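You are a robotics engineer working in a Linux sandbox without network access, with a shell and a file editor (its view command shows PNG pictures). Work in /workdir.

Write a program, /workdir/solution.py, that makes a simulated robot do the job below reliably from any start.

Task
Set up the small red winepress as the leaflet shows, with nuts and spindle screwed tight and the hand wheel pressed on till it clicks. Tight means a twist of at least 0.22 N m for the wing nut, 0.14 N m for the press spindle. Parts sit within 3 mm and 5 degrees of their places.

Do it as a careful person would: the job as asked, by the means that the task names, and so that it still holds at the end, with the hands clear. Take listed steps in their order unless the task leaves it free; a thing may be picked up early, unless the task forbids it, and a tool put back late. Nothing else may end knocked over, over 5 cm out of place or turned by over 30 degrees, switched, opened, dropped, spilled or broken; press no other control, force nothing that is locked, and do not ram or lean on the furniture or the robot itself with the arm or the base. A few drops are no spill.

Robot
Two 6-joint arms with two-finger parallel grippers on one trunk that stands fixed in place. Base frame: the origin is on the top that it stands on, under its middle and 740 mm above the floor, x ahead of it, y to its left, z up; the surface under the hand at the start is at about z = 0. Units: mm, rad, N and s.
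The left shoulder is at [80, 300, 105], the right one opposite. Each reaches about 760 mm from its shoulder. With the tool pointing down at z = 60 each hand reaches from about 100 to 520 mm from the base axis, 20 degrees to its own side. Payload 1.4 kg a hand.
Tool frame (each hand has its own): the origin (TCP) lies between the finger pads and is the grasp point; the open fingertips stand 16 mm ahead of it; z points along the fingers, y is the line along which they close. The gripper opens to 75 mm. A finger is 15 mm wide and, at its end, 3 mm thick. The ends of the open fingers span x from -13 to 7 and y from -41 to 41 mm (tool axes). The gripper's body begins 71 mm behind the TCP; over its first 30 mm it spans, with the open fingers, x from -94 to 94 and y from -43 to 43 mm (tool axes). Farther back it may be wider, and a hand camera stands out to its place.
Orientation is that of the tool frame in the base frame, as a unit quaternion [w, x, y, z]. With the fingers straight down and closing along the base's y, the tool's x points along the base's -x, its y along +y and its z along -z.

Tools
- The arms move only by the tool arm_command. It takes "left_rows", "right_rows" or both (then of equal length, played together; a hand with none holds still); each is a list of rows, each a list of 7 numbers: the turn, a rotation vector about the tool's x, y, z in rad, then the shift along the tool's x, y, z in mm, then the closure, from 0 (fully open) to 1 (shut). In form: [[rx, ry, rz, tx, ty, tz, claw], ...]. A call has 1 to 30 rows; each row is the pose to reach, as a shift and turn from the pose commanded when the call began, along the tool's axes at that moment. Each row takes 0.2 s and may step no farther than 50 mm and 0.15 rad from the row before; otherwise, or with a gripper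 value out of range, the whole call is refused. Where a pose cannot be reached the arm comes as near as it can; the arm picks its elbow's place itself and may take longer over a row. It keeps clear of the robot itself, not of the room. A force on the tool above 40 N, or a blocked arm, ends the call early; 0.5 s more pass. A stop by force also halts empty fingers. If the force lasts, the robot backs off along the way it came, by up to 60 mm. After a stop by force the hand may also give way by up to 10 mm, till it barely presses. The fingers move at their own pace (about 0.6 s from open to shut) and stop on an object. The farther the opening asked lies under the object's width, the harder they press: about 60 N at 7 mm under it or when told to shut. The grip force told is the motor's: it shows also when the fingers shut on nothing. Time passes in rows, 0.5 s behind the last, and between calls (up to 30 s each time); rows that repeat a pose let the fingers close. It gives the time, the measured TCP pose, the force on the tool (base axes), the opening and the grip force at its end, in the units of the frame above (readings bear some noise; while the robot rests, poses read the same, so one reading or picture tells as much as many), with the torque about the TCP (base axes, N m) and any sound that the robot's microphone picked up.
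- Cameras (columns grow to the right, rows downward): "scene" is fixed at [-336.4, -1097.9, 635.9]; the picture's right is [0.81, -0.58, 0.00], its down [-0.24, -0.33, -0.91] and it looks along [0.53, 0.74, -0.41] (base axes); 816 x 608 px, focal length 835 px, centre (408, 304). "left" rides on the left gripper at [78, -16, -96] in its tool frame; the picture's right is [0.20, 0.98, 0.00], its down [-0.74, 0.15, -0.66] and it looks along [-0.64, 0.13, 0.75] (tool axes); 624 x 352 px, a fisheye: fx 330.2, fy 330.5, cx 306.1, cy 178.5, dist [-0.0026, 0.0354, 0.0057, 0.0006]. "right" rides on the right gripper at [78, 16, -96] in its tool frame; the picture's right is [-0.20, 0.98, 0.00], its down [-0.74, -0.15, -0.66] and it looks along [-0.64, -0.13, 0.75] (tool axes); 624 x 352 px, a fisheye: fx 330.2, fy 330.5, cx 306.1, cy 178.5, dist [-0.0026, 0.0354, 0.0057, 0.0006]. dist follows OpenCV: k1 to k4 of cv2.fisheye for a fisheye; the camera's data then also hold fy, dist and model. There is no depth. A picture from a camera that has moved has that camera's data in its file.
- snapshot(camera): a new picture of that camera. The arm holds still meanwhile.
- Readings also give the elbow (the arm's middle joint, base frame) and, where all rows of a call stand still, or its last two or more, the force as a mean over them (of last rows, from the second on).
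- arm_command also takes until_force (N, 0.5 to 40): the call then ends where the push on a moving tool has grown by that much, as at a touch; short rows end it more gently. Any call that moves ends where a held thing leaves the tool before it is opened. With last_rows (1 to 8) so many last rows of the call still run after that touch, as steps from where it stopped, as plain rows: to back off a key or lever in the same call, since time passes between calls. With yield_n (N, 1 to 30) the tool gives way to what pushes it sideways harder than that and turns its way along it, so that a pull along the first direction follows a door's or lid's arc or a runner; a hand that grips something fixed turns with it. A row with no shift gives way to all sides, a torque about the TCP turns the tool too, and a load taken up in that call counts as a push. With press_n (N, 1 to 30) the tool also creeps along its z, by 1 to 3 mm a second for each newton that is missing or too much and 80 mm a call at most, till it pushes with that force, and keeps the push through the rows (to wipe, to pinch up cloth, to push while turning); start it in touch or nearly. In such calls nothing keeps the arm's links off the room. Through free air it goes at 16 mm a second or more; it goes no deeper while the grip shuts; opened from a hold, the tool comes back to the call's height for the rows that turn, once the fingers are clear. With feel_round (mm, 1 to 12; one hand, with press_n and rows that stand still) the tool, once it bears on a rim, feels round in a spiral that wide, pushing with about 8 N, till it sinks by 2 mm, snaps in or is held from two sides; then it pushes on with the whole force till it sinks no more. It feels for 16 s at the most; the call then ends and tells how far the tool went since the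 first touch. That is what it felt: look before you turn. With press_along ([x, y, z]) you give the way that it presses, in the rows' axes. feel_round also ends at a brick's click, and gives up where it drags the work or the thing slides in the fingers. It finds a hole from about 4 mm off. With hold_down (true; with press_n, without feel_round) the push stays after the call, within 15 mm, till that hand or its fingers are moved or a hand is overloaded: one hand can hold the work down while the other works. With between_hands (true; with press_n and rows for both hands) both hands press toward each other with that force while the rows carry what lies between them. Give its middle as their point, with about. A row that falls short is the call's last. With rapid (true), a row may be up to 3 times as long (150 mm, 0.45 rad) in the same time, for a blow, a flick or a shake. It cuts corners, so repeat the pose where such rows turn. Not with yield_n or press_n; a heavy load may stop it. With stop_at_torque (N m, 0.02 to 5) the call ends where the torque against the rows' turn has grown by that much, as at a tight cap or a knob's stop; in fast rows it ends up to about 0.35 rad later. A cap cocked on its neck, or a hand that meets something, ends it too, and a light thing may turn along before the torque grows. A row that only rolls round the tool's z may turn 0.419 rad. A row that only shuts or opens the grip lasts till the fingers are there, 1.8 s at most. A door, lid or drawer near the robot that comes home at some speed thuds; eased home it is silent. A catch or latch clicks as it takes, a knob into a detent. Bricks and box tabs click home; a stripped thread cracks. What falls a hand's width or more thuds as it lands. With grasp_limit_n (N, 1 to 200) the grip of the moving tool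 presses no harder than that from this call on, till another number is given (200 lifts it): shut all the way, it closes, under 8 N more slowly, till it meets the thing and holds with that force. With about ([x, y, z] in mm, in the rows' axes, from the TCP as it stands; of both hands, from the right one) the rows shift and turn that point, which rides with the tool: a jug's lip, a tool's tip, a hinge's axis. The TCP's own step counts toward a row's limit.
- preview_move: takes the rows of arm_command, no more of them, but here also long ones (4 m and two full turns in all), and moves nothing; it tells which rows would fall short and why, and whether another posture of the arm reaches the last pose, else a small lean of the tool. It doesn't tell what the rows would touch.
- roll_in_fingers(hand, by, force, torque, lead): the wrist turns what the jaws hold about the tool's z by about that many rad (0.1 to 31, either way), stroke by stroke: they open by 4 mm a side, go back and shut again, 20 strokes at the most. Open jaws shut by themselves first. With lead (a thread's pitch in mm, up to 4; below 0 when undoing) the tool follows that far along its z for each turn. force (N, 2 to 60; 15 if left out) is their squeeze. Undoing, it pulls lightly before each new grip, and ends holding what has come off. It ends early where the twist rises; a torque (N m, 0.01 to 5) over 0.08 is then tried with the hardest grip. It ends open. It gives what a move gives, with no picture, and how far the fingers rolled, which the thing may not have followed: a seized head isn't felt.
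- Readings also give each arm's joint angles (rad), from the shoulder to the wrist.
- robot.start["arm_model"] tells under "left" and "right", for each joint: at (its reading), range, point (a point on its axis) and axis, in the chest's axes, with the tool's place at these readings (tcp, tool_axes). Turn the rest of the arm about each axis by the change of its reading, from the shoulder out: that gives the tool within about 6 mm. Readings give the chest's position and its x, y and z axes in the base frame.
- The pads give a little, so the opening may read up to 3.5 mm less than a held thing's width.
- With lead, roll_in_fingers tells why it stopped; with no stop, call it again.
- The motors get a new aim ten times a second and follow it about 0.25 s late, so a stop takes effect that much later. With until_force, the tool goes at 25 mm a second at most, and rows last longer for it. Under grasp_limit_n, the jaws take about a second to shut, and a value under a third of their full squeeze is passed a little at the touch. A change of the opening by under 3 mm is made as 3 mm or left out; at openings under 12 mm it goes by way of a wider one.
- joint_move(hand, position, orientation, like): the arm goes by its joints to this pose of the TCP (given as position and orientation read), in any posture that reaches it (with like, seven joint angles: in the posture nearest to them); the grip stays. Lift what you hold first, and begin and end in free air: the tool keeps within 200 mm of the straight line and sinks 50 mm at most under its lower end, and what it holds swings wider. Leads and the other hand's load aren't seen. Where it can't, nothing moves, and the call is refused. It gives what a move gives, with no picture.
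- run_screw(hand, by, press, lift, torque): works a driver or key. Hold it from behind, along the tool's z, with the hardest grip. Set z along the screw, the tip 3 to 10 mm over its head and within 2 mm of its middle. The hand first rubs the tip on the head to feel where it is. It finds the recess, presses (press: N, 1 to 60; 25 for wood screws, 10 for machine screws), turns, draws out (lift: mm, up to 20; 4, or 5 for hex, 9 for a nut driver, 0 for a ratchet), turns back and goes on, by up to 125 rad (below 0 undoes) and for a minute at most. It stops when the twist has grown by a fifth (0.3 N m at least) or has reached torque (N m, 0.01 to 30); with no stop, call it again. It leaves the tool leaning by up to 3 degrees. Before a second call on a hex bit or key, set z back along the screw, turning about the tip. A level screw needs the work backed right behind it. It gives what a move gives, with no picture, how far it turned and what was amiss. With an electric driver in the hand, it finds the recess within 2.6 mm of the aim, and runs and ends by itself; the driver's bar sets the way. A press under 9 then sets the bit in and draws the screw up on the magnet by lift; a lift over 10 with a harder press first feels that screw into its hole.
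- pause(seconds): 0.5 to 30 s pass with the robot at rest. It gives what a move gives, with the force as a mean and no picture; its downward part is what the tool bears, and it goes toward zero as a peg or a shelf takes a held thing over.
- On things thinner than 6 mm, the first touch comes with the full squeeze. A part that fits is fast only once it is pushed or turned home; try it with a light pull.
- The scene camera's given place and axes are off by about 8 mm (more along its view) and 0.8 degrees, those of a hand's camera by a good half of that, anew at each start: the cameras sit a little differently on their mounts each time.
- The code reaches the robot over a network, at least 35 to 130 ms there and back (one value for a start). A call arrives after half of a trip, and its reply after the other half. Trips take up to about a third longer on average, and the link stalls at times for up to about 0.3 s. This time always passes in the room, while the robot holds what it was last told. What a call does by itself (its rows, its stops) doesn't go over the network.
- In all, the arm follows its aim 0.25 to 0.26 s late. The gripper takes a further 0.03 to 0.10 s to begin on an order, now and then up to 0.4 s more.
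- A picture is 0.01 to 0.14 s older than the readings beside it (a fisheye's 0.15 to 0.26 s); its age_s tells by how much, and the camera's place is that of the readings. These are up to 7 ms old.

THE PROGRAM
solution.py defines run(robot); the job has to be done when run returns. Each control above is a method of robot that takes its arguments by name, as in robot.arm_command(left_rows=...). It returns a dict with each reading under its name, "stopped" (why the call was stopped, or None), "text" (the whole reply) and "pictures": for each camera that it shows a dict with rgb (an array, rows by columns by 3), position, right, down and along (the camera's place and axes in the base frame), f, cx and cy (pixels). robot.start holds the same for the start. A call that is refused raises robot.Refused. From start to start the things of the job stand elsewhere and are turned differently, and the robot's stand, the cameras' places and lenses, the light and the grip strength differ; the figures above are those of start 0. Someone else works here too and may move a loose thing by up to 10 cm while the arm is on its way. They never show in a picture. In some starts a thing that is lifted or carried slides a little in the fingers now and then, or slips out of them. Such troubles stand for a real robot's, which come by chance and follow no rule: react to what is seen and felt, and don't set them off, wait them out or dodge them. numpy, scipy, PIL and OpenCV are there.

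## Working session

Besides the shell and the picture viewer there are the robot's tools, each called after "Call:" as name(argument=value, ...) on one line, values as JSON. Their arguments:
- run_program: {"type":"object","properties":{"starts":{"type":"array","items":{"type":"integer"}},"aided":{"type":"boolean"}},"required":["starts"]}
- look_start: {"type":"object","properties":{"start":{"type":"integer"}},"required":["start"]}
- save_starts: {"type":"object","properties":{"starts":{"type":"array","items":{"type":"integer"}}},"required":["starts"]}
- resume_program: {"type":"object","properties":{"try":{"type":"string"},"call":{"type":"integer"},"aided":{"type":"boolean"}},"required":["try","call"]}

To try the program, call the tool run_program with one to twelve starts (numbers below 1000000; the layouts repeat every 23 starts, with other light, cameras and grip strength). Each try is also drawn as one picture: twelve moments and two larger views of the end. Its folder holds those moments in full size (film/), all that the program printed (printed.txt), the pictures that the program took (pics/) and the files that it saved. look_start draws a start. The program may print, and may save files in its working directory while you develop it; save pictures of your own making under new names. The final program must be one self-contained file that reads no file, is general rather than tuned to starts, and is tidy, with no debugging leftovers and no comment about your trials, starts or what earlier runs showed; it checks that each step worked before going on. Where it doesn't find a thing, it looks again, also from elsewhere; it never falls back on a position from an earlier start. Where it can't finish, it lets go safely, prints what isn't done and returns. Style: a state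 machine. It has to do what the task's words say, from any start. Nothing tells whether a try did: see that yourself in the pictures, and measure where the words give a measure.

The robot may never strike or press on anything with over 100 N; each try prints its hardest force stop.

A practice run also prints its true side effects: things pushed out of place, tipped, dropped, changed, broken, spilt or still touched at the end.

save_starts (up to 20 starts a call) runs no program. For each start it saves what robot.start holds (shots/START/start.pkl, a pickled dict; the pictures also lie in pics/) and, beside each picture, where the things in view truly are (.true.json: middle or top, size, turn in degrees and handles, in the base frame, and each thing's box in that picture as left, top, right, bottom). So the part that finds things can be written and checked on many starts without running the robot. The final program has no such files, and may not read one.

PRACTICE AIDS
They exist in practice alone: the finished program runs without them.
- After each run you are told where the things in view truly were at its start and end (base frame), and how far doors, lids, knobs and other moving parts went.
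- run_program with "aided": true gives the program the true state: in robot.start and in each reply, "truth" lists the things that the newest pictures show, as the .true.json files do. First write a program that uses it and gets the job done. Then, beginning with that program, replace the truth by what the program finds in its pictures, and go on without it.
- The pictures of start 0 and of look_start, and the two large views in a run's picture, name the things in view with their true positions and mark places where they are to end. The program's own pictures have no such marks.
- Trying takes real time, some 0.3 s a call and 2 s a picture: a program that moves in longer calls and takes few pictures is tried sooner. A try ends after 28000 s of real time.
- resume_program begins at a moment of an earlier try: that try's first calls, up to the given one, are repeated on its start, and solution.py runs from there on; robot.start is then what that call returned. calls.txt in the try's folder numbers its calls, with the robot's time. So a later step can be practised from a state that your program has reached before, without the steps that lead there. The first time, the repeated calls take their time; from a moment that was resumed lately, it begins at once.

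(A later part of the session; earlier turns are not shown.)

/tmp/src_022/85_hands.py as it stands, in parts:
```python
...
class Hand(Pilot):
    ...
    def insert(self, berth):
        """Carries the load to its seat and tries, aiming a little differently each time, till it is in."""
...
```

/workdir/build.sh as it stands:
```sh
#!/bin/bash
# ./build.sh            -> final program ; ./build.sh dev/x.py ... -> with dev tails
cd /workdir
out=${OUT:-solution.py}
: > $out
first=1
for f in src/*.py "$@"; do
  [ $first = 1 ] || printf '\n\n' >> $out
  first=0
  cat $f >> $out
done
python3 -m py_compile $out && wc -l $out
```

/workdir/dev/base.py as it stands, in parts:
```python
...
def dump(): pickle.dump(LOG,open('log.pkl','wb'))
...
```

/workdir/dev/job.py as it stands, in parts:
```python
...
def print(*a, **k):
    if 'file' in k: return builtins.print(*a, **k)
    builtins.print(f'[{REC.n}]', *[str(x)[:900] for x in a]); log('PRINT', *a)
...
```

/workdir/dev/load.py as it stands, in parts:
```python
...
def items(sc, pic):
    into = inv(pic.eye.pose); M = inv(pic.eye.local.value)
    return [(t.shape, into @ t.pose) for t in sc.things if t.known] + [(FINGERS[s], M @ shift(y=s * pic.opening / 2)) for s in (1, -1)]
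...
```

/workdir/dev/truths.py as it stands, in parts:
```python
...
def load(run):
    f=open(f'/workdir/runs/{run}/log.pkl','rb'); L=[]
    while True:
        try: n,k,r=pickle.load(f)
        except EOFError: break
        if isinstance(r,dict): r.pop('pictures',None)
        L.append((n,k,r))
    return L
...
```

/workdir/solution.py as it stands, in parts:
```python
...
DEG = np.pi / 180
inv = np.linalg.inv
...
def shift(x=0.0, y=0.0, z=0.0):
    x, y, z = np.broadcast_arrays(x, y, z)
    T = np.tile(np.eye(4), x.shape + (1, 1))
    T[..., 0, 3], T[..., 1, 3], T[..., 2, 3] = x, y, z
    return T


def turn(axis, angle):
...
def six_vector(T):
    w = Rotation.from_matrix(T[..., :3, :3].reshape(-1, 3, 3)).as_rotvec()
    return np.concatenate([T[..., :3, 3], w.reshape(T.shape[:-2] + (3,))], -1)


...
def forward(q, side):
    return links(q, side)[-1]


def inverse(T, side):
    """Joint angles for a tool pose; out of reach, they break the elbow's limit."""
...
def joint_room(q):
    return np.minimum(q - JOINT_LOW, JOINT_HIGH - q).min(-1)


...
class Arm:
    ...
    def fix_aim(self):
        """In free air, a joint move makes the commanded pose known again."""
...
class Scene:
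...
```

```bash
cd /workdir; cat src/20_shapes.py
```

```text
# ---------------------------------------------------------------------------
# Shapes of the parts and of the gripper
# ---------------------------------------------------------------------------

def polygon(radius, z, corners, at=(0, 0)):
    """A level regular polygon. Up to eight corners, the radius is that of its flats."""
    a = (np.arange(corners) + 0.5) * 2 * np.pi / corners
    r = radius / np.cos(np.pi / corners) if corners <= 8 else radius
    return np.c_[at[0] + r * np.cos(a), at[1] + r * np.sin(a), np.full(corners, float(z))]


def rectangle(a, b, z, at=(0, 0)):
    return np.array([(a, b, z), (-a, b, z), (-a, -b, z), (a, -b, z)], float) + [*at, 0]


class Shape:
    """A rigid body: triangles that hide things, edges that show, solids to keep clear of."""

    def __init__(self):
        self.triangles = np.zeros((0, 3, 3))
        self.ends = np.zeros((0, 2, 3))
        self.normals = np.zeros((0, 2, 3))
        self.sharp = np.zeros(0, bool)
        self.solids = []

    def middle(self):
        return (self.ends.min((0, 1)) + self.ends.max((0, 1))) / 2

    def radius(self):
        return norm(self.ends - self.middle).max()

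    def skin(self):
        """Points spread evenly over the surface."""
        a, b, c = np.swapaxes(self.triangles, 0, 1)
        areas = np.cumsum(norm(np.cross(b - a, c - a)))
        faces = np.searchsorted(areas, (np.arange(150) + 0.5) / 150 * areas[-1])
        return np.einsum("pk,pkd->pd", np.random.default_rng(0).dirichlet([1, 1, 1], 150), self.triangles[faces])

    def add_edges(self, a, b, n1, n2, sharp):
        self.ends = np.r_[self.ends, np.stack([a, b], 1)]
        self.normals = np.r_[self.normals, np.stack([n1 + 0 * a, n2 + 0 * a], 1)]
        self.sharp = np.r_[self.sharp, sharp | np.zeros(len(a), bool)]

    def loft(self, rings, closed=False, T=np.eye(4), unseen=()):
        """Skins a stack of rings; the last joins the first if closed, else both get a lid."""
        rings = apply(T, np.array(rings, float))
        if closed:
            low, high = rings, np.roll(rings, -1, 0)
        else:
            first, last = (0 * ring + ring.mean(0) for ring in rings[[0, -1]])
            low, high = np.r_[[first], rings], np.r_[rings, [last]]
        low_next, high_next = np.roll(low, -1, 1), np.roll(high, -1, 1)
        normals = unit(np.cross(high_next - low, high - low_next))
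        faces = np.r_[np.stack([low, low_next, high_next], 2), np.stack([low, high_next, high], 2)]
        faces = faces.reshape(-1, 3, 3)
        areas = norm(np.cross(faces[:, 1] - faces[:, 0], faces[:, 2] - faces[:, 0]))
        self.triangles = np.r_[self.triangles, faces[areas > 1e-6]]
        for k, ring in enumerate(rings):
            n1, n2 = normals[[k - 1, k] if closed else [k, k + 1]]
            if k not in unseen:
                self.add_edges(ring, np.roll(ring, -1, 0), n1, n2, (n1 * n2).sum(1) < 0.85)
        for a, b, n1 in zip(low, high, normals):
            n2 = np.roll(n1, 1, 0)
            if np.ptp(n1, axis=0).max() > 0.05:
                self.add_edges(a, b, n1, n2, (n1 * n2).sum(1) < 0.85)
        return self

    def lathe(self, profile, corners=24, at=(0, 0), closed=False, unseen=()):
        self.loft([polygon(r, z, corners, at) for r, z in profile], closed, unseen=unseen)
        return self

    def box(self, a, b, z0, z1, at=(0, 0), T=np.eye(4)):
        self.loft([rectangle(a, b, z0, at), rectangle(a, b, z1, at)], T=T)
        return self.brick(a, b, z0, z1, at, T)

    def mark(self, ring, T=np.eye(4)):
        """A line on a face that looks up, such as the rim of a hole."""
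        ring = apply(T, ring)
        self.add_edges(ring, np.roll(ring, -1, 0), T[:3, 2], T[:3, 2], True)
        return self

    def brick(self, a, b, z0, z1, at=(0, 0), T=np.eye(4)):
        self.solids.append((inv(T @ shift(*at, (z0 + z1) / 2)), np.array([a, b, (z1 - z0) / 2]), None))
        return self

    def tube(self, r0, r1, z0, z1, at=(0, 0)):
        r0 = r0 or -r1
        half = np.array([r1 - r0, z1 - z0]) / 2
        self.solids.append((inv(shift(*at, (z0 + z1) / 2)), half, (r0 + r1) / 2))
        return self

    def distance(self, points):
        """Signed distance of points, in the shape's frame, from its solids."""
        nearest = np.inf
        for into, half, radius in self.solids:
            p = points @ into[:3, :3].T + into[:3, 3]
            if radius is not None:
                p = np.stack([np.hypot(p[..., 0], p[..., 1]) - radius, p[..., 2]], -1)
            out = np.abs(p) - half
            nearest = np.minimum(nearest, norm(np.maximum(out, 0)) + np.minimum(out.max(-1), 0))
        return nearest


POST_Y, SHOULDER_Z, STUD_TOP = 90.0, 166.3, 192.0
TRAY_FLOOR, PLATE_TOP, BOARD_TOP, WEB_TOP = 56.0, 60.0, 6.0, 9.0
BEAKER_SPOT, SPOT_TOP = (-90.0, -90.0), 7.0
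SLOT_RADIUS, RING_HEIGHT, STAVE_LENGTH = 47.4, 22.0, 90.0
HOOP_SKIRT, YOKE_HEIGHT, PLUNGER_HEIGHT, PARCEL_HEIGHT = 13.0, 14.0, 66.0, 36.0
SHANK_LENGTH, HEX_TOP, PEG_TOP = 48.1, 64.2, 78.0
LEAFLET_LEAN = turn(1, -60 * DEG)
RACK_PLACES = [shift(x, y, 6.0) for x in (-64.5, -21.5, 21.5, 64.5) for y in (-29.25, 29.25)]


def make_press():
    press = Shape().lathe([(78, 52), (78, 66), (74, 66), (74, TRAY_FLOOR)], 48)
    press.lathe([(37.4, TRAY_FLOOR), (37.4, PLATE_TOP)], 8)
    press.tube(0, 78, 0, TRAY_FLOOR).tube(74, 78, 52, 66).box(15, 103, 33, 48)
    for y in (-POST_Y, POST_Y):
        press.lathe([(7.4, 48), (7.4, SHOULDER_Z), (4, SHOULDER_Z), (4, STUD_TOP)], 20, (0, y))
        press.tube(0, 7.4, 48, SHOULDER_Z, (0, y)).tube(0, 4, SHOULDER_Z, STUD_TOP, (0, y))
    press.box(15, 8.6, 51, 63, (93, 0), turn(2, -135 * DEG))
    press.box(96.6, 115.6, 0, BOARD_TOP, (-27, -8))
    for radius in (28.5, 30.5):
        press.mark(polygon(radius, BOARD_TOP, 32, BEAKER_SPOT))
    return press


def make_ring():
    ring = Shape().lathe([(56.6, 0), (56.6, RING_HEIGHT), (38, RING_HEIGHT), (38, 0)], 8, closed=True)
    for k in range(8):
        ring.mark(rectangle(6.3, 13.3, RING_HEIGHT, (SLOT_RADIUS, 0)), turn(2, k * np.pi / 4))
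    return ring.tube(39, 59, 0, RING_HEIGHT)


def make_hoop():
    profile = [(57.9, 0), (57.9, 17), (42.9, 17), (42.9, HOOP_SKIRT), (54.5, HOOP_SKIRT), (54.5, 0)]
    return Shape().lathe(profile, 8, closed=True, unseen=(3, 4, 5)).tube(44, 60, 0, 17)


def make_plunger():
    profile = [(36.5, 0), (36.5, 10.9), (13.95, 11.9), (13.95, 63.5), (13.3, 64), (13.85, 64), (13.85, PLUNGER_HEIGHT)]
    return Shape().lathe(profile, 32, unseen=(4, 5)).tube(0, 36.5, 0, 11).tube(0, 14, 0, PLUNGER_HEIGHT)


def make_yoke():
    yoke = Shape().box(104.7, 13.9, 0, YOKE_HEIGHT).mark(polygon(7.9, YOKE_HEIGHT, 16))
    for x in (-POST_Y, POST_Y):
        yoke.mark(polygon(4.9, YOKE_HEIGHT, 16, (x, 0)))
    return yoke


def make_nut():
    nut = Shape().lathe([(8.4, 0), (8.4, 11.1), (4.2, 11.1), (4.2, 0)], 20, closed=True)
    wing = np.array([(7.3, 3), (18.8, 8.4), (18.8, 21.8), (12, 21.8), (7.3, 11.6)])
    for angle in (0, np.pi):
        faces = [np.c_[wing, np.full(5, side)] for side in (-1.8, 1.8)]
        nut.loft(faces, T=turn(2, angle) @ turn(0, np.pi / 2))
    return nut.tube(0, 8.4, 0, 11.1).brick(18.8, 1.8, 7, 21.8)


def make_spindle():
    spindle = Shape().lathe([(6.9, 0), (6.9, SHANK_LENGTH)], 20).tube(0, 7, 0, PEG_TOP)
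    spindle.lathe([(13, SHANK_LENGTH), (13, HEX_TOP)], 6).tube(0, 14, SHANK_LENGTH, HEX_TOP)
    return spindle.lathe([(4, HEX_TOP), (4, PEG_TOP - 1)], 20)


def make_wheel():
    profile = [(29, 2), (29, 12), (25, 14), (23, WEB_TOP), (11, WEB_TOP), (9, 14), (5.3, 14), (5.3, 0)]
    return Shape().lathe(profile, 32, closed=True, unseen=(7,)).tube(0, 29, 0, 13)


def make_rack(stave_places=()):
    rack = Shape().box(85.9, 54, 0, 25.7)
    for place in stave_places:
        rack.box(6, 13, 20, STAVE_LENGTH, T=place)
    return rack


SHAPES = {
    "press": make_press(),
    "ring": make_ring(),
    "hoop": make_hoop(),
    "yoke": make_yoke(),
    "nut": make_nut(),
    "spindle": make_spindle(),
    "wheel": make_wheel(),
    "stave": Shape().loft([rectangle(3.6, 10.6, 0), rectangle(6, 13, 2.4), rectangle(6, 13, STAVE_LENGTH)])
                    .brick(6, 13, 0, STAVE_LENGTH),
    "beaker": Shape().lathe([(25.5, 0), (27.1, 40), (24, 40), (22, 4)], 32, unseen=(3,)).tube(0, 26.5, 0, 40),
    "parcel": Shape().lathe([(25.4, 0), (29.1, 7.6), (29.2, 28.4), (25.4, PARCEL_HEIGHT)])
                     .tube(0, 29, 0, PARCEL_HEIGHT),
    "plunger": make_plunger(),
    "block": Shape().box(26.8, 26.8, 0, 34).mark(polygon(8, 34, 16)),
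    "rack": make_rack(),
    "leaflet": Shape().box(168, 211, -3, 0, (168, 0), LEAFLET_LEAN).brick(168, 211, -40, 0, (168, 0), LEAFLET_LEAN),
}

FINGER_SECTIONS = ((-71, -65, -8, 4.5, 25), (-60, -65, 7, 5, 25), (-51, -64.8, 6.5, 3.35, 24.4),
                   (-10.5, -28.8, 6.5, 0.8, 7.6), (16, -5.1, 6.5, -0.1, 2.9))


def make_finger(side, sections, grown=0.0):
    """Sections along the tool's z give the finger's back, front, inner and outer faces."""
    rings = np.array([[(front + grown, outer + grown, z), (0.6 * back if z < 16 else back, outer + grown, z),
                       (back - grown, inner - grown, z), (front + grown, inner - grown, z)]
                      for z, back, front, inner, outer in sections], float) * [1, side, 1]
    rings[-1, :, 2] += grown
    return Shape().loft(rings[:, ::side], unseen=(0,))


FINGERS = {side: make_finger(side, FINGER_SECTIONS[2:]) for side in (1, -1)}
THICK_FINGERS = {side: make_finger(side, FINGER_SECTIONS, 1.5) for side in (1, -1)}
GRIPPER_BODY = Shape().box(45, 70, -100, -62, (-36, 0))


def gripper_triangles(opening):
    fingers = [THICK_FINGERS[side].triangles + [0, side * opening / 2, 0] for side in (1, -1)]
    return np.concatenate([GRIPPER_BODY.triangles, *fingers])


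def make_finger_balls():
    """Balls (x, y, z, radius) on the faces of the finger on the +y side, with the gripper shut."""
    sections = np.array(FINGER_SECTIONS)
    balls = []
    for z in (16, 10, 3, -4, -11, -20, -30, -40, -51, -61, -70):
        _, _, front, inner, outer = (np.interp(z, sections[:, 0], column) for column in sections.T)
        back = np.interp(z, (-68, -10.5, 16), (-94, -28.8, -5))
        for x in np.linspace(back, front, int((front - back) / 11) + 2):
            balls += [(x, y, z, max(0, -z) / 30) for y in (inner, outer)]
    return np.array(balls)


FINGER_BALLS = make_finger_balls()
HAND_BALLS = np.array([(x, y, -80, 17) for x in (-76, -44, -12) for y in (-30, 0, 30)]
                      + [(-44, 0, z, 38) for z in (-110, -140, -170)] + [(20, 0, -118, 14), (50, 0, -108, 14)])
CAMERA_BALL = np.array([82, -16, -101, 23])
LINK_BALLS = {1: np.array([(0, 0, z, 48) for z in (130, 200, 264)]),
              2: np.array([(-30, 0, 25, 48)] + [(-60, 0, z, 36) for z in (70, 115, 160, 205)]),
              3: np.array([(0, 0, 0, 48), (-30, 0, 40, 42), (-58, 0, 74, 42)])}
UPPER_ARM = Shape().tube(0, 57, -40, 280)
STAND = Shape().tube(0, 52, 0, 800)
for base_y in (-300, 300):
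    STAND.tube(0, 58, 0, 150, (60, base_y)).brick(38, 102, 0, 10, (50, base_y))
```

```bash
cd /workdir; cat src/40_vision.py; sed -n 1,200p src/30_belief.py
```

```text
# ---------------------------------------------------------------------------
# Pictures: projection, edges and features
# ---------------------------------------------------------------------------

NUDGE = np.array([0.05] * 3 + [2e-4] * 3)
NUDGES = motion(np.diag(NUDGE))
EDGE_BIAS = 0.5
OPPONENT_COLOURS = np.float32([[0.33, 0.8, 0.3], [0.33, -0.8, 0.3], [0.33, 0, -0.6]])


def hidden(points, triangles, slack=1.0):
    """Which points lie behind a triangle, as seen from the origin."""
    if not len(triangles) or not len(points):
        return np.zeros(len(points), bool)
    sides = np.cross(triangles, np.roll(triangles, -1, 1))
    volume = (sides[:, 0] * triangles[:, 2]).sum(1)
    sides, volume = np.float32(sides[volume < 0]), np.float32(volume[volume < 0])
    rays = np.float32(points * (1 - slack / norm(points))[:, None])
    a, b, c = (rays @ sides[:, k].T for k in range(3))
    return ((np.maximum(np.maximum(a, b), c) <= 0) & (a + b + c < volume)).any(1)


def sample(image, uv, how=cv2.INTER_LINEAR):
    return cv2.remap(image, np.float32(uv), None, how, borderMode=cv2.BORDER_REPLICATE)


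def colour_gradients(rgb):
    """The gradients of three opponent colours, and how large noise makes them."""
    colours = cv2.GaussianBlur(np.float32(rgb), (0, 0), 0.6) @ OPPONENT_COLOURS
    gx, gy = cv2.Sobel(colours, -1, 1, 0) / 8, cv2.Sobel(colours, -1, 0, 1) / 8
    return gx, gy, 0.7 + 0.012 * cv2.blur(colours[..., 0], (9, 9))


def edge_maps(gx, gy, noise):
    """For eight directions of the normal: how surely an edge runs through each pixel."""
    xx, xy, yy = (np.einsum("ijk,ijk->ij", a, b) / noise ** 2 for a, b in ((gx, gx), (gx, gy), (gy, gy)))
    maps = []
    for angle in np.arange(8) * np.pi / 8:
        c, s = float(np.cos(angle)), float(np.sin(angle))
        across = np.abs(c * c * xx + 2 * c * s * xy + s * s * yy)
        edge = np.maximum(0, np.sqrt(across) - 2 * np.sqrt(np.abs(xx + yy - across))) ** 2
        maps.append(edge / (edge + 6))
    return maps


def tints(rgb):
    """Redness, yellowness and brightness, on a log scale."""
    return np.log(np.float32(rgb) + 20) @ np.float32([[1, 0, 0], [-1, 1, 1], [0, -1, 0]])


def normal_index(tangent):
    return np.rint(heading(tangent) * 8 / np.pi + 4).astype(int) % 8


class Picture:
    """A picture of a hand's fisheye camera. `eye` is its frame, `wood` the table's tint in that camera."""

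    def __init__(self, data, eye, opening, wood):
        self.rgb, self.eye, self.opening, self.wood = data["rgb"], eye, opening, wood
        self.focal = np.array([data["f"], data["fy"]])
        self.centre = np.array([data["cx"], data["cy"]])
        self.lens = np.r_[np.asarray(data["dist"], float)[::-1], 1]
        self.size = np.array(self.rgb.shape[1::-1])
        self.gx, self.gy, self.noise = colour_gradients(self.rgb)
        self.place_gripper()

    def place_gripper(self):
        self.gripper = apply(inv(self.eye.local.value), gripper_triangles(self.opening))

    def project(self, points):
        r = np.hypot(points[..., 0], points[..., 1]) + 1e-9
        angle = np.arctan2(r, points[..., 2])
        scale = angle * np.polyval(self.lens, angle ** 2) / r
        return points[..., :2] * scale[..., None] * self.focal + self.centre

    def rays(self, uv):
        xy = (uv - self.centre) / self.focal
        angle = r = norm(xy)[..., None] + 1e-9
        for _ in range(8):
            angle = r / np.polyval(self.lens, angle ** 2)
        return np.concatenate([xy / r * np.sin(angle), np.cos(angle)], -1)

    def inside(self, uv, border=3):
        return ((uv > border) & (uv < self.size - 1 - border)).all(-1)

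    def shows(self, points, screens):
        """Which points, given in the camera's frame, are in the picture and behind none of the screens."""
        shown = self.inside(self.project(points))
        for triangles in screens:
            shown[shown] = ~hidden(points[shown], triangles)
        return shown

    def tints_at(self, points):
        return tints(sample(self.rgb, self.project(points)[None])[0]) if len(points) else np.zeros((0, 3))

    def against_wood(self, tint):
        """A tint less the wood's, free of the camera's colour cast and saturation."""
        return (tint - self.wood) / [self.wood[1] + self.wood[0], self.wood[1] + self.wood[0], 1]

    def open_pixels(self):
        """An image that is 0 where the gripper is in the way and 1 elsewhere."""
        mask = np.ones(self.rgb.shape[:2], np.float32)
        corners = self.gripper[(self.gripper[..., 2] > 1).all(1)]
        along = np.linspace(0, 1, 6)[:, None]
        rims = corners[:, :, None] * (1 - along) + np.roll(corners, -1, 1)[:, :, None] * along
        for rim in self.project(rims).reshape(len(corners), -1, 2):
            cv2.fillPoly(mask, [np.int32(np.rint(rim))], 0)
        return cv2.erode(mask, np.ones((7, 7)), borderValue=0)

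    def features(self):
        """Rays and descriptors of SIFT features off the gripper."""
        grey = cv2.createCLAHE(2.0, (6, 4)).apply(cv2.cvtColor(self.rgb, cv2.COLOR_RGB2GRAY))
        sift = cv2.SIFT_create(1500, contrastThreshold=0.015)
        points, descriptors = sift.detectAndCompute(grey, np.uint8(self.open_pixels()))
        if len(points) < 2:
            return np.zeros((0, 3)), np.zeros((0, 128))
        uv = np.array([point.pt for point in points]) - 0.25
        return self.rays(uv), np.sqrt(descriptors / descriptors.sum(1, keepdims=True))


def outline(shape, T, step):
    """Points, `step` radians apart, on the edges that show from the origin, with their tangents and edge numbers."""
    facing = (shape.normals * (inv(T)[:3, 3] - shape.ends[:, :1])).sum(2) > 0
    ends = shape.ends[(facing[:, 0] != facing[:, 1]) | (shape.sharp & facing[:, 0])]
    seen = apply(T, ends)
    lengths = norm(unit(seen[:, 0]) - unit(seen[:, 1])) / step
    total = np.r_[0, np.cumsum(lengths)]
    at = np.arange(0.5, total[-1])
    edge = np.searchsorted(total, at) - 1
    tangents = ends[edge, 1] - ends[edge, 0]
    points = ends[edge, 0] + ((at - total[edge]) / lengths[edge])[:, None] * tangents
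    shown = ~hidden(apply(T, points), apply(T, shape.triangles))
    return points[shown], unit(tangents[shown]), edge[shown]


class Edges:
    """The outline of a shape in a picture, with the picture's edges near each of its points."""

    def __init__(self, picture, shape, T, screens, reach):
        self.picture = picture
        points, tangents, lines = outline(shape, T, 4 / picture.focal[0])
        seen = apply(T, points)
        shown = picture.shows(seen, screens)
        self.points, self.tangents, self.lines = points[shown], tangents[shown], lines[shown]
        self.count = len(self.points)
        self.share = self.count / max(len(points), 1)
        if self.count:
            self.uv = picture.project(seen[shown])
            along = unit(picture.project(apply(T, self.points + 0.1 * self.tangents)) - self.uv)
            self.across = along[:, ::-1] * [1, -1]
            self.collect(along, reach)

    def collect(self, along, reach):
        """Keeps the four strongest edges on the normal of each point."""
        picture, steps = self.picture, span(reach, 0.5)
        lines = self.uv[:, None] + steps[:, None] * self.across[:, None]
        gx, gy = (sum(sample(g, lines + k * along[:, None], cv2.INTER_CUBIC) for k in (-1, 0, 1)) / 3
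                  for g in (picture.gx, picture.gy))
        slope, skew = (norm(gx * d[:, :1, None] + gy * d[:, 1:, None]) for d in (self.across, along))
        strength = np.maximum(0, slope - 1.5 * skew) / sample(picture.noise, lines)
        a, b, c = slope[:, :-2], slope[:, 1:-1], slope[:, 2:]
        strength = strength[:, 1:-1] * ((b >= a) & (b > c))
        places = steps[1:-1] + 0.25 * (a - c) / np.minimum(a - 2 * b + c, -1e-6)
        best = np.argsort(-strength, 1)[:, :4]
        strength = np.take_along_axis(strength, best, 1)
        self.found = np.take_along_axis(places, best, 1).clip(-reach, reach)
        self.trust = strength ** 2 / (strength ** 2 + 4) * np.sqrt(strength / (strength[:, :1] + 1e-6))

    def offsets(self, T):
        return ((self.picture.project(apply(T, self.points)) - self.uv) * self.across).sum(-1)

    def agreement(self, T, blur):
        """For each point, how well an edge of the picture lies on it."""
        misses = self.found - self.offsets(T)[..., None]
        return (self.trust * np.exp(-0.5 * (misses / blur) ** 2)).max(-1)

    def pull(self, T, blur):
        """Information and gradient for a small motion of the shape in its own axes."""
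        offsets = self.offsets(T)
        misses = self.found - offsets[:, None]
        shares = self.trust * np.exp(-0.5 * (misses / blur) ** 2)
        total = shares.sum(1)
        miss = (shares * misses).sum(1) / (total + 1e-9)
        J = (self.offsets(T @ NUDGES) - offsets) / NUDGE[:, None]
        weights = total / (total + 0.15) / blur ** 2
        weighted = J * weights
        shared = np.array([np.bincount(self.lines, row) for row in weighted])
        weighted -= (shared / (np.bincount(self.lines, weights) + EDGE_BIAS ** -2))[:, self.lines] * weights
        damping = np.eye(6) + weighted @ J.T @ self.common_error(T)
        return np.linalg.solve(damping, weighted @ J.T), np.linalg.solve(damping, weighted @ miss)

    def common_error(self, T):
        """The covariance of errors that all points share, which their number doesn't lessen."""
        middle = self.points.mean(0)
        sight = middle - inv(T)[:3, 3]
        sideways = 0.2 * norm(sight) / self.picture.focal[0]
        turning = sideways / (norm(self.points - middle).mean() + 1)
        cov = np.diag([sideways ** 2] * 3 + [turning ** 2] * 3)
        cov[:3, :3] += np.outer(sight, sight) * turning ** 2
        carry = adjoint(shift(*middle))
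        return carry @ cov @ carry.T


class Overlap:
    """Features that two pictures share."""

    def __init__(self, first, second, features):
        self.eyes = first.eye, second.eye
        (rays_a, a), (rays_b, b) = features[first], features[second]
        self.rays = np.zeros((2, 0, 3))
        if len(a) and len(b):
            likeness = a @ b.T
            match, top = likeness.argmax(1), np.partition(likeness, -2, 1)[:, -2:]
            mutual = likeness.argmax(0)[match] == np.arange(len(a))
            good = mutual & (1 - top[:, 1] < 0.6 * (1 - top[:, 0])) & (top[:, 1] > 0.85)
            self.rays = np.stack([rays_a[good], rays_b[match[good]]])

    def geometry(self, A, B):
        """Per feature: the pixels by which its rays miss each other, where they cross and how sharply."""
        a, b = (rays @ np.swapaxes(T[..., :3, :3], -1, -2) for rays, T in zip(self.rays, (A, B)))
        start = A[..., None, :3, 3]
        baseline = B[..., None, :3, 3] - start
        ta, tb, ab = np.cross(baseline, a), np.cross(baseline, b), np.cross(a, b)
        miss = 330 * (ta * b).sum(-1) / np.sqrt((ta * ta + tb * tb).sum(-1) + 1e-9)
        depth = (tb * ab).sum(-1) / ((ab * ab).sum(-1) + 1e-12)
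        return miss, start + depth[..., None] * a, np.where(depth > 100, norm(ab), 0)

    def term(self, blur):
        A, B = (eye.pose for eye in self.eyes)
        miss, _, crossing = self.geometry(A, B)
        J = np.concatenate([(self.geometry(*moved)[0] - miss) / NUDGE[:, None]
                            for moved in ((NUDGES @ A, B), (A, NUDGES @ B))])
        weighted = J * (crossing > 0) / (1 + (miss / blur) ** 2 / 2) ** 2 / blur ** 2
        return np.concatenate([eye.jacobian() for eye in self.eyes]), weighted @ J.T, -weighted @ miss

    def points(self):
        miss, points, crossing = self.geometry(*(eye.pose for eye in self.eyes))
        return points[(np.abs(miss) < 0.8) & (crossing > 0.2)]
# ---------------------------------------------------------------------------
# What is known about the arms and the things: one Gaussian over a tree of frames
# ---------------------------------------------------------------------------

class Unknown:
    """A pose or a list of numbers that the belief estimates."""

    def __init__(self, value, at):
        self.value, self.at = value, at


class Belief:
    def __init__(self):
        self.unknowns = []
        self.cov = np.zeros((0, 0))

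    def add(self, value, spread):
        size = len(self.cov)
        self.unknowns.append(Unknown(value, slice(size, size + len(spread))))
        self.cov = np.pad(self.cov, (0, len(spread)))
        self.reset(self.unknowns[-1], value, spread)
        return self.unknowns[-1]

    def drop_after(self, count):
        del self.unknowns[count:]
        size = self.unknowns[-1].at.stop
        self.cov = self.cov[:size, :size]

    def reset(self, unknown, value, spread):
        unknown.value = value
        self.cov[unknown.at] = self.cov[:, unknown.at] = 0
        self.loosen(unknown, spread)

    def loosen(self, unknown, spread):
        """Adds doubt: standard deviations, or a matrix whose columns are independent errors."""
        root = np.diag(spread) if np.ndim(spread) == 1 else spread
        self.cov[unknown.at, unknown.at] += root @ root.T

    def fade(self, unknown, kept, spread):
        """Lets a list of numbers drift back toward zero with the given spread."""
        unknown.value = unknown.value * kept
        self.cov[unknown.at] *= kept
        self.cov[:, unknown.at] *= kept
        self.loosen(unknown, np.sqrt(1 - kept ** 2) * spread)

    def save(self):
        return [unknown.value for unknown in self.unknowns], self.cov.copy()

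    def restore(self, saved):
        for unknown, value in zip(self.unknowns, saved[0]):
            unknown.value = value
        self.cov = saved[1].copy()

    def update(self, rounds):
        """Iterated Kalman update. Each round lists (Jacobian, information, gradient) terms."""
        before, size = self.save()[0], len(self.cov)
        change, cov = np.zeros(size), self.cov
        for terms in rounds:
            information, gradient = np.zeros((size, size)), np.zeros(size)
            for G, H, g in terms:
                used = np.flatnonzero(G.any(0))
                information[np.ix_(used, used)] += G[:, used].T @ H @ G[:, used]
                gradient += g @ G
            cov = np.linalg.solve(np.eye(size) + self.cov @ information, self.cov)
            change = cov @ (gradient + information @ change)
            for unknown, value in zip(self.unknowns, before):
                step = change[unknown.at]
                unknown.value = value + step if value.ndim == 1 else value @ motion(step)
        self.cov = (cov + cov.T) / 2


class Frame:
    """A frame whose pose in its parent frame is estimated."""

    def __init__(self, belief, parent, local):
        self.belief, self.parent, self.local = belief, parent, local

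    @property
    def pose(self):
        return self.parent.pose @ self.local.value if self.parent else self.local.value

    def jacobian(self):
        """How the frame moves in the world with each number of the belief."""
        G = self.parent.jacobian() if self.parent else np.zeros((6, len(self.belief.cov)))
        G[:, self.local.at] += adjoint(self.pose)
        return G

    def relative(self, other):
        """This frame as the other sees it, and the Jacobian of that in its own axes."""
        pose = self.pose
        return inv(other.pose) @ pose, adjoint(inv(pose)) @ (self.jacobian() - other.jacobian())


class Tool(Frame):
    """The true tool frame: joint readings plus their offsets, flex under gravity and slack."""

    def __init__(self, base, side, errors, slack, q):
        super().__init__(base.belief, base, None)
        self.side, self.errors, self.slack, self.q = side, errors, slack, q

    def joint_error(self, q):
        offset, flex = self.errors.value.reshape(2, 6)
        return offset + flex * gravity_torque(q) + self.slack.value

    def frames(self, q):
        return self.parent.pose @ np.array(links(q + self.joint_error(q), self.side))

    def pose_at(self, q):
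        return self.parent.pose @ forward(q + self.joint_error(q), self.side)

    def joints_for(self, pose):
        """The joint readings at which the tool truly has this pose."""
        true = inverse(inv(self.parent.pose) @ pose, self.side)
        return true - self.joint_error(true - self.joint_error(true))

    @property
    def pose(self):
        return self.pose_at(self.q)

    def jacobian(self):
        columns = jacobian(self.frames(self.q), np.zeros(3)).T
        G = self.parent.jacobian()
        G[:, self.errors.at] = np.c_[columns, columns * gravity_torque(self.q)]
        G[:, self.slack.at] = columns
        return G


class Thing(Frame):
    """A part, lying on the table, seated on another part or held by a tool."""

    def __init__(self, belief, kind):
        super().__init__(belief, None, belief.add(np.eye(4), np.zeros(6)))
        self.kind, self.shape = kind, SHAPES[kind]
        self.found = self.seated = False
        self.missed_at = []

    @property
    def known(self):
        return self.found and getattr(self.parent, "known", True)

    @property
    def root(self):
        """The thing at the bottom of the pile that this one is in."""
        return self.parent.root if isinstance(self.parent, Thing) else self

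    @property
    def middle(self):
        return apply(self.pose, self.shape.middle)

    def errors(self, spread, frame):
        """Errors along and about a frame's axes (else the world's, through the middle) in the thing's own."""
        return adjoint(inv(self.pose) @ (shift(*self.middle) if frame is None else frame)) * spread

    def put(self, pose, spread, parent=None, frame=None):
        self.parent, self.found = parent, True
        self.local.value = inv(parent.pose) @ pose if parent else pose
        self.belief.reset(self.local, self.local.value, self.errors(spread, frame))

    def loosen(self, spread, frame=None):
        self.belief.loosen(self.local, self.errors(spread, frame))
```

```bash
cd /workdir; cat dev/truths.py; cat dev/rec.py; cat dev/job.py; python3 - <<'E'
import sys; sys.path.insert(0,'dev')
from truths import load
L=load('022_start6')
n=0
for i,(name,args,rep) in enumerate(L):
    if isinstance(rep,dict) and any('reach' in k for k in rep):
        print(i,name,{k:v for k,v in rep.items() if 'reach' in k or k=='stopped'}); n+=1
        if n>3: break
E
```

```text
"""dev/truths.py RUN kind : true poses of a kind over time (changes only)"""
import pickle,sys,numpy as np
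def load(run):
    f=open(f'/workdir/runs/{run}/log.pkl','rb'); L=[]
    while True:
        try: n,k,r=pickle.load(f)
        except EOFError: break
        if isinstance(r,dict): r.pop('pictures',None)
        L.append((n,k,r))
    return L
if __name__=='__main__':
    L=load(sys.argv[1])
    for kind in sys.argv[2:]:
        last=None
        for i,(n,k,r) in enumerate(L):
            if isinstance(r,dict):
                T=[(t['centre'],t['yaw'],t['tilt']) for t in r.get('truth',[]) if kind in t['name']]
                if T and T!=last: print(kind,i,T); last=T
import pickle, time, os, sys
np.set_printoptions(precision=2, suppress=True, linewidth=200)
class Recorder:
    def __init__(s, robot):
        s.r = robot; s.start = robot.start; s.Refused = robot.Refused; s.n = 0; s.truths = []; globals()['REC'] = s; s.f = open('log.pkl', 'wb'); s.put('start', {}, robot.start); s.wait = 0
    def put(s, name, k, r):
        if isinstance(r, dict) and r.get('pictures'):
            r = {**r, 'pictures': {c: {**p, 'rgb': cv2.imencode('.png', p['rgb'], [cv2.IMWRITE_PNG_COMPRESSION, 1])[1]} for c, p in r['pictures'].items()}}
        pickle.dump((name, k, r), s.f); s.f.flush()
    def __getattr__(s, name):
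        def call(**k):
            s.n += 1; t = time.time()
            try: r = getattr(s.r, name)(**k)
            except s.Refused as e:
                s.put(name, k, str(e)); print('REFUSED', name, e); raise
            s.wait += time.time() - t
            s.put(name, k, r)
            if r.get('truth'): s.truths = s.truths[-5:] + [r['truth']]
            if r.get('stopped'): print('STOPPED', s.n, name, r['stopped'])
            return r
        return call
# dev tail: logs, checkpoints, resume
import glob, traceback, json
CFG = json.load(open(os.environ.get('CFG', '/workdir/dev/cfg.json'))); json.dump(CFG, open('cfg.json', 'w'))
def _wrap(cls, name, after):
    f = getattr(cls, name)
    def g(s, *a, **k):
        r = f(s, *a, **k); after(s, r, *a, **k); return r
    setattr(cls, name, g)
def _rel(b, t): return fmt(inv(b.frame) @ t.pose @ inv(b.turned))
def _F(arm): return np.array(arm.reply[arm.hand + '_force'])
_wrap(Hand, 'line_up', lambda s, r, b, p: log('  lined', _rel(b, s.arm.held), 'want', fmt(p[:6]), 'F', _F(s.arm)))
_wrap(Hand, 'guide', lambda s, r, b, a, k: log('  guided', _rel(b, s.arm.held), 'want', fmt(k[-1][:6]), 'F', _F(s.arm), 'open', s.arm.opening))
_wrap(Hand, 'try_seat', lambda s, r, b, st, aim, al: log('  try_seat', r, aim[:2]))
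_wrap(Hand, 'take', lambda s, r, t, tw, h: log('  took', r, s.arm.hand, 'open', s.arm.opening, 'w', h.width, 'pitch', round(h.pitch / DEG), 'grip', s.arm.reply[s.arm.hand + '_grip_force']))
_wrap(Hand, 'let_go', lambda s, r, p: log('  let go'))
def _turned(s, r, angles, **k):
    log(f'   turn rows {len(angles)} got {(s.held_at-s.bearing)/DEG:.0f} twist {s.arm.twist:.2f} open {s.arm.opening:.1f} z {s.thing.pose[2,3]:.1f}', 'F', _F(s.arm), 'drift', (s.arm.pose - s.screwed(s.held_at - s.bearing) @ s.held[0])[:3, 3])
_wrap(Screwing, 'turn_through', _turned)
_wrap(Screwing, 'take_hold', lambda s, r: log(f'  stroke {s.strokes} grip {s.grip} at {(s.held_at-s.low)/DEG:.0f} open {s.arm.opening:.1f} twist {s.arm.twist:.2f}', truth(s.thing.kind, s.thing.middle)))
_read = Arm.read
KEYS = set()
def _read2(s, r):
    _read(s, r)
    new = set(r) - KEYS; KEYS.update(r)
    odd = [k for k in r if not k.startswith(('left_', 'right_', 'chest', 'left joints', 'right joints')) and k not in ('t', 'text', 'stopped', 'pictures', 'truth', 'stops so far')]
    if odd: log('   reply', {k: r[k] for k in odd})
Arm.read = _read2
def _now(job): return max(a.reply['t'] for a in job.scene.arms)
import builtins
def print(*a, **k):
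    if 'file' in k: return builtins.print(*a, **k)
    builtins.print(f'[{REC.n}]', *[str(x)[:900] for x in a]); log('PRINT', *a)
def dev_run(job, state):
    t0 = time.time()
    while state is not State.DONE:
        if state is State.CHOOSE or state is State.CLICK or (state is State.GRIP_THREAD and job.screwing is None):
            os.makedirs('ck', exist_ok=True); save((job, state, REC.n, REC.last), f'ck/{REC.n:04d}.pkl')
            if job.kind in CFG.get('stop_after', []) and not job.todo[job.kind]: state = State.FINISH
        if state not in (State.GRIP_THREAD, State.RUN_DOWN):
            log(state.name, job.kind, f't {_now(job):.0f} real {time.time()-t0:.0f} cpu {time.process_time():.0f}')
        was = state
        state = job.step(state)
        if was is State.CHOOSE and state is State.FETCH:
            p = job.plan; log(f' plan {job.kind} {p.hand.arm.hand} cost {p.cost:.1f} w {p.hold.width} pitch {p.hold.pitch/DEG:.0f} spot {p.spot is not None} seat', fmt(job.seat))
        if was is State.CHECK and job.thing and job.berth:
            log('  sits', _rel(job.berth, job.thing), truth(job.kind, job.thing.middle))
        if job.setbacks > CFG.get('patience', 99) and state is not State.DONE and was is not State.FINISH: state = State.FINISH
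    print('left', [k for k, v in job.todo.items() if v])
    print(f'calls {REC.n} t {_now(job):.0f} real {time.time()-t0:.0f} cpu {time.process_time():.0f}')
def _mark(r): return (r.get('t'), str(r.get('left_joint angles')), str(r.get('right_joint angles')))
_put = Recorder.put
def _put2(s, name, k, r):
    _put(s, name, k, r)
    if isinstance(r, dict): s.last = _mark(r)
Recorder.put = _put2
def run(robot):
    robot = Recorder(robot)
    try:
        if robot.start.get('t', 1) > 0.5:
            job, state, robot.n, _ = restore('/workdir/runs/' + CFG['resume'][str(START)], robot)
            for a in job.scene.arms: a.robot = robot
        else: job, state = Job(robot), State.SURVEY
        dev_run(job, state)
    except Exception:
        print('CRASH', traceback.format_exc()[-500:])
# drops on purpose, to practise the recovery
DROPS = [tuple(d) for d in CFG.get('drops', {}).get(str(START), [])]; COUNT = {}
_insert = Hand.insert
def _insert2(s, berth):
    arm = s.arm; kind = arm.held.kind; COUNT[kind] = COUNT.get(kind, 0) + 1
    d = [d for d in DROPS if d[0] == kind and d[1] == COUNT[kind]]
    if not d: return _insert(s, berth)
    robot = arm.robot
    class Dropper:
        Refused = robot.Refused
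        def __getattr__(_, n): return getattr(robot, n)
        def arm_command(_, **k):
            rows = k[arm.hand + '_rows']
            if len(rows) < 14: return robot.arm_command(**k)
            rows = rows[:min(d[0][2], len(rows) - 6) + 2]
            for r in rows[-3:]: r[6] = 0.0
            arm.robot = robot; arm.read(robot.arm_command(**{arm.hand + '_rows': rows})); arm.forget_aim(); arm.grip(0)
            raise Trouble('dropped on purpose')
    arm.robot = Dropper()
    try: _insert(s, berth)
    finally: arm.robot = robot
Hand.insert = _insert2
_locate = Scene.locate
def _locate2(s, thing, top, rests, least):
    _locate(s, thing, top, rests, least)
    if len(rests) > 1 or thing.missed_at: log(' locate', thing.kind, thing.found, thing.middle, 'z axis', thing.pose[:3, 2], truth(thing.kind, thing.middle))
Scene.locate = _locate2
644 arm_command {'stopped': None, 'right hand out of reach, approached as far as the arm can': "row 20 (row 20: the arm would meet the robot's body; short by 3.0 mm and 0.035 rad)"}
648 arm_command {'stopped': None, 'right hand out of reach, approached as far as the arm can': "row 7 (row 7: the arm would meet the robot's body; short by 3.0 mm and 0.0 rad)"}
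652 arm_command {'stopped': None, 'right hand out of reach, approached as far as the arm can': "row 6 (row 6: the arm would meet the robot's body; short by 5.0 mm and 0.087 rad)"}
656 arm_command {'stopped': None, 'right hand out of reach, approached as far as the arm can': "row 3 (row 3: the arm would meet the robot's body; short by 4.0 mm and 0.035 rad)"}
```

```bash
cd /workdir; cat src/10_geometry.py; grep -rl preview_move runs/*/calls.txt | head; ls runs | tr '\n' ' '
```

```text
import enum
import functools
import itertools
import types
import typing

import cv2
import numpy as np
from scipy.sparse.csgraph import dijkstra
from scipy.spatial.transform import Rotation

# ---------------------------------------------------------------------------
# Rigid motions (4 x 4 matrices in mm; most functions also take stacks of them)
# ---------------------------------------------------------------------------

UP = np.array([0.0, 0.0, 1.0])
DEG = np.pi / 180
inv = np.linalg.inv


def norm(v):
    return np.linalg.norm(v, axis=-1)


def unit(v):
    return v / (norm(v)[..., None] + 1e-12)


def shift(x=0.0, y=0.0, z=0.0):
    x, y, z = np.broadcast_arrays(x, y, z)
    T = np.tile(np.eye(4), x.shape + (1, 1))
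    T[..., 0, 3], T[..., 1, 3], T[..., 2, 3] = x, y, z
    return T


def turn(axis, angle):
    angle = np.asarray(angle, float)
    i, j = (axis + 1) % 3, (axis + 2) % 3
    T = np.tile(np.eye(4), angle.shape + (1, 1))
    T[..., i, i] = T[..., j, j] = np.cos(angle)
    T[..., j, i], T[..., i, j] = np.sin(angle), -np.sin(angle)
    return T


def motion(v):
    """The motion of a six-vector: shift, then rotation vector."""
    v = np.asarray(v, float)
    T = shift(v[..., 0], v[..., 1], v[..., 2])
    R = Rotation.from_rotvec(np.array(v[..., 3:]).reshape(-1, 3)).as_matrix()
    T[..., :3, :3] = R.reshape(v.shape[:-1] + (3, 3))
    return T


def six_vector(T):
    w = Rotation.from_matrix(T[..., :3, :3].reshape(-1, 3, 3)).as_rotvec()
    return np.concatenate([T[..., :3, 3], w.reshape(T.shape[:-2] + (3,))], -1)


def apply(T, points):
    points = np.asarray(points)
    origin = T[..., None, :3, 3] if points.ndim > 1 else T[..., :3, 3]
    return points @ np.swapaxes(T[..., :3, :3], -1, -2) + origin


def adjoint(T):
    """Carries a small motion (a six-vector) from T's frame into its parent's."""
    R = T[:3, :3]
    return np.block([[R, np.cross(T[:3, 3], R.T).T], [np.zeros((3, 3)), R]])


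def about(point, T):
    """The motion T, carried out about a point."""
    return shift(*point) @ T @ shift(*-np.asarray(point, float))


def between(A, B, part):
    """Poses on the straight way from A to B."""
    return A @ motion(np.multiply.outer(part, six_vector(inv(A) @ B)))


def heading(v):
    return np.arctan2(v[..., 1], v[..., 0])


def angle_between(a, b):
    return np.arccos(np.clip((unit(a) * unit(b)).sum(-1), -1, 1))


def wrap(angle, period=2 * np.pi):
    return (angle + period / 2) % period - period / 2


def lattice(*axes):
    return np.stack(np.meshgrid(*axes, indexing="ij"), -1).reshape(-1, len(axes))


def span(reach, step):
    n = int(round(reach / step))
    return np.arange(-n, n + 1) * float(step)


# ---------------------------------------------------------------------------
# Kinematics. `side` is +1 for the left arm and -1 for the right one.
# ---------------------------------------------------------------------------

JOINT_AXIS = (2, 1, 1, 1, 0, 2)
JOINT_LOW = np.array([-2.5, -1.535, 0.36, -1.535, -1.45, -2.059])
JOINT_HIGH = np.array([2.5, 2.059, 3.054, 1.535, 1.45, 2.059])
TCP_OFFSET = np.array([44.0, 0.0, 166.3])
LINK_MASSES = ((1, (0, 0, 132), 1.4), (2, (-55, 0, 125), 1.0), (3, (0, 0, 50), 0.45),
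               (4, (0, 0, 0), 0.4), (5, (10, 0, 70), 0.8))


def links(q, side):
    """The frames of the six joints and of the tool."""
    q = np.asarray(q, float)
    steps = ((60, 300 * side, 0), (20, 0, 105), (0, 0, 264), (-60, 0, 245), (0, 0, 74), (0, 0, 0))
    frames, T = [], np.eye(4)
    for j, step in enumerate(steps):
        T = T @ shift(*step) @ turn(JOINT_AXIS[j], q[..., j])
        frames.append(T)
    return frames + [T @ shift(*TCP_OFFSET)]


def forward(q, side):
    return links(q, side)[-1]


def inverse(T, side):
    """Joint angles for a tool pose; out of reach, they break the elbow's limit."""
    R = T[..., :3, :3]
    wrist = T[..., :3, 3] - R @ TCP_OFFSET - [60, 300 * side, 105]
    q1 = heading(wrist)
    A = turn(2, -q1)[..., :3, :3] @ R
    q5 = -np.arcsin(np.clip(A[..., 1, 2], -1, 1))
    q6 = np.arctan2(A[..., 1, 0], A[..., 1, 1])
    pitch = np.arctan2(A[..., 0, 2], A[..., 2, 2])
    r = norm(wrist[..., :2]) - 20 - 74 * np.sin(pitch)
    z = wrist[..., 2] - 74 * np.cos(pitch)
    upper, fore = 264.0, np.hypot(245, 60)
    bend = np.arccos(np.clip((r * r + z * z - upper ** 2 - fore ** 2) / (2 * upper * fore), -1, 1))
    q2 = np.arctan2(r, z) - np.arctan2(fore * np.sin(bend), upper + fore * np.cos(bend))
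    q3 = bend + np.arctan2(60, 245)
    return np.stack([q1, q2, q3, wrap(pitch - q2 - q3), q5, q6], -1)


def joint_room(q):
    return np.minimum(q - JOINT_LOW, JOINT_HIGH - q).min(-1)


def jacobian(frames, point):
    """Rows per joint: the speed of a point on the tool, and the rate of turning."""
    axes = np.stack([frames[j][..., :3, JOINT_AXIS[j]] for j in range(6)], -2)
    levers = np.stack([point - frames[j][..., :3, 3] for j in range(6)], -2)
    return np.concatenate([np.cross(axes, levers), axes], -1)


def gravity_torque(q):
    frames, torque = links(q, 0), np.zeros(np.shape(q))
    for link, centre, mass in LINK_MASSES:
        rise = jacobian(frames, apply(frames[link], centre))[..., :link + 1, 2]
        torque[..., :link + 1] -= 9.81e-3 * mass * rise
    return torque
002_start1 004_start1 005_start1 006_start10 006_start3 007_start0 007_start13 007_start2 007_start21 007_start6 008_start1 008_start10 008_start13 008_start14 008_start21 008_start40 009_start1 009_start21 009_start40 010_start21 011_start21 012_start21 013_start21 014_start10 014_start15 014_start2 014_start21 014_start40 014_start6 015_start0 015_start2 015_start21 015_start6 016_start21 017_start2 017_start21 017_start6 018_start0 018_start1 018_start13 018_start21 018_start3 018_start5 018_start7 018_start9 019_start10 019_start11 019_start12 019_start14 019_start2 019_start4 019_start6 019_start8 020_start10 020_start11 020_start12 020_start14 020_start15 020_start16 020_start17 020_start2 020_start4 020_start5 020_start6 020_start8 021_start10 021_start11 021_start12 021_start14 021_start15 021_start16 021_start17 021_start2 021_start4 021_start5 021_start6 021_start8 022_start10 022_start11 022_start14 022_start18 022_start19 022_start20 022_start22 022_start5 022_start6 
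```

```bash
cd /workdir; cat > dev/e_body.py <<'E'
import pickle, time
def run(robot):
    scene = Scene(robot); rnd = np.random.default_rng(int(os.getcwd().split('start')[-1])); out = []; t0 = time.time()
    for arm in scene.arms: arm.fix_aim()
    while time.time() - t0 < 330 and len(out) < 900:
        arm = scene.arms[rnd.integers(2)]
        pole = rnd.random() < 0.4
        centre = np.zeros(3) if pole else arm.base
        az = (rnd.uniform(-40, 85) * arm.side if pole else rnd.uniform(-110, 110)) * DEG
        z = rnd.uniform(5, 280) if rnd.random() < 0.5 else rnd.uniform(5, 80)
        R = turn(2, rnd.uniform(-np.pi, np.pi)) @ turn(1, np.pi - rnd.uniform(-70, 70) * DEG) @ turn(0, rnd.uniform(-1, 1) * 25 * DEG * (rnd.random() < 0.3))
        r = np.arange(230, 60, -6.0)
        poses = shift(centre[0] + r * np.cos(az), centre[1] + r * np.sin(az), z) @ R
        q = inverse(poses, arm.side); ok = np.logical_and.accumulate(joint_room(q) > 0.02)
        if ok.sum() < 14: continue
        poses, q = poses[ok], q[ok]
        steps = six_vector(inv(forward(arm.aim, arm.side)) @ poses)
        rows = np.c_[steps[:, 3:], steps[:, :3], np.full(len(steps), 0.3)].tolist()
        try: rep = robot.preview_move(**{arm.hand + '_rows': rows})
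        except robot.Refused as e: rep = str(e)
        out.append((arm.side, pole, poses, q, rep))
        if len(out) < 4: print(rep)
    pickle.dump(out, open('body.pkl', 'wb')); print(len(out), time.time() - t0)
import os
E
cp solution.py /tmp/solution_022.py; ./build.sh dev/e_body.py
```

```text
2682 solution.py
```

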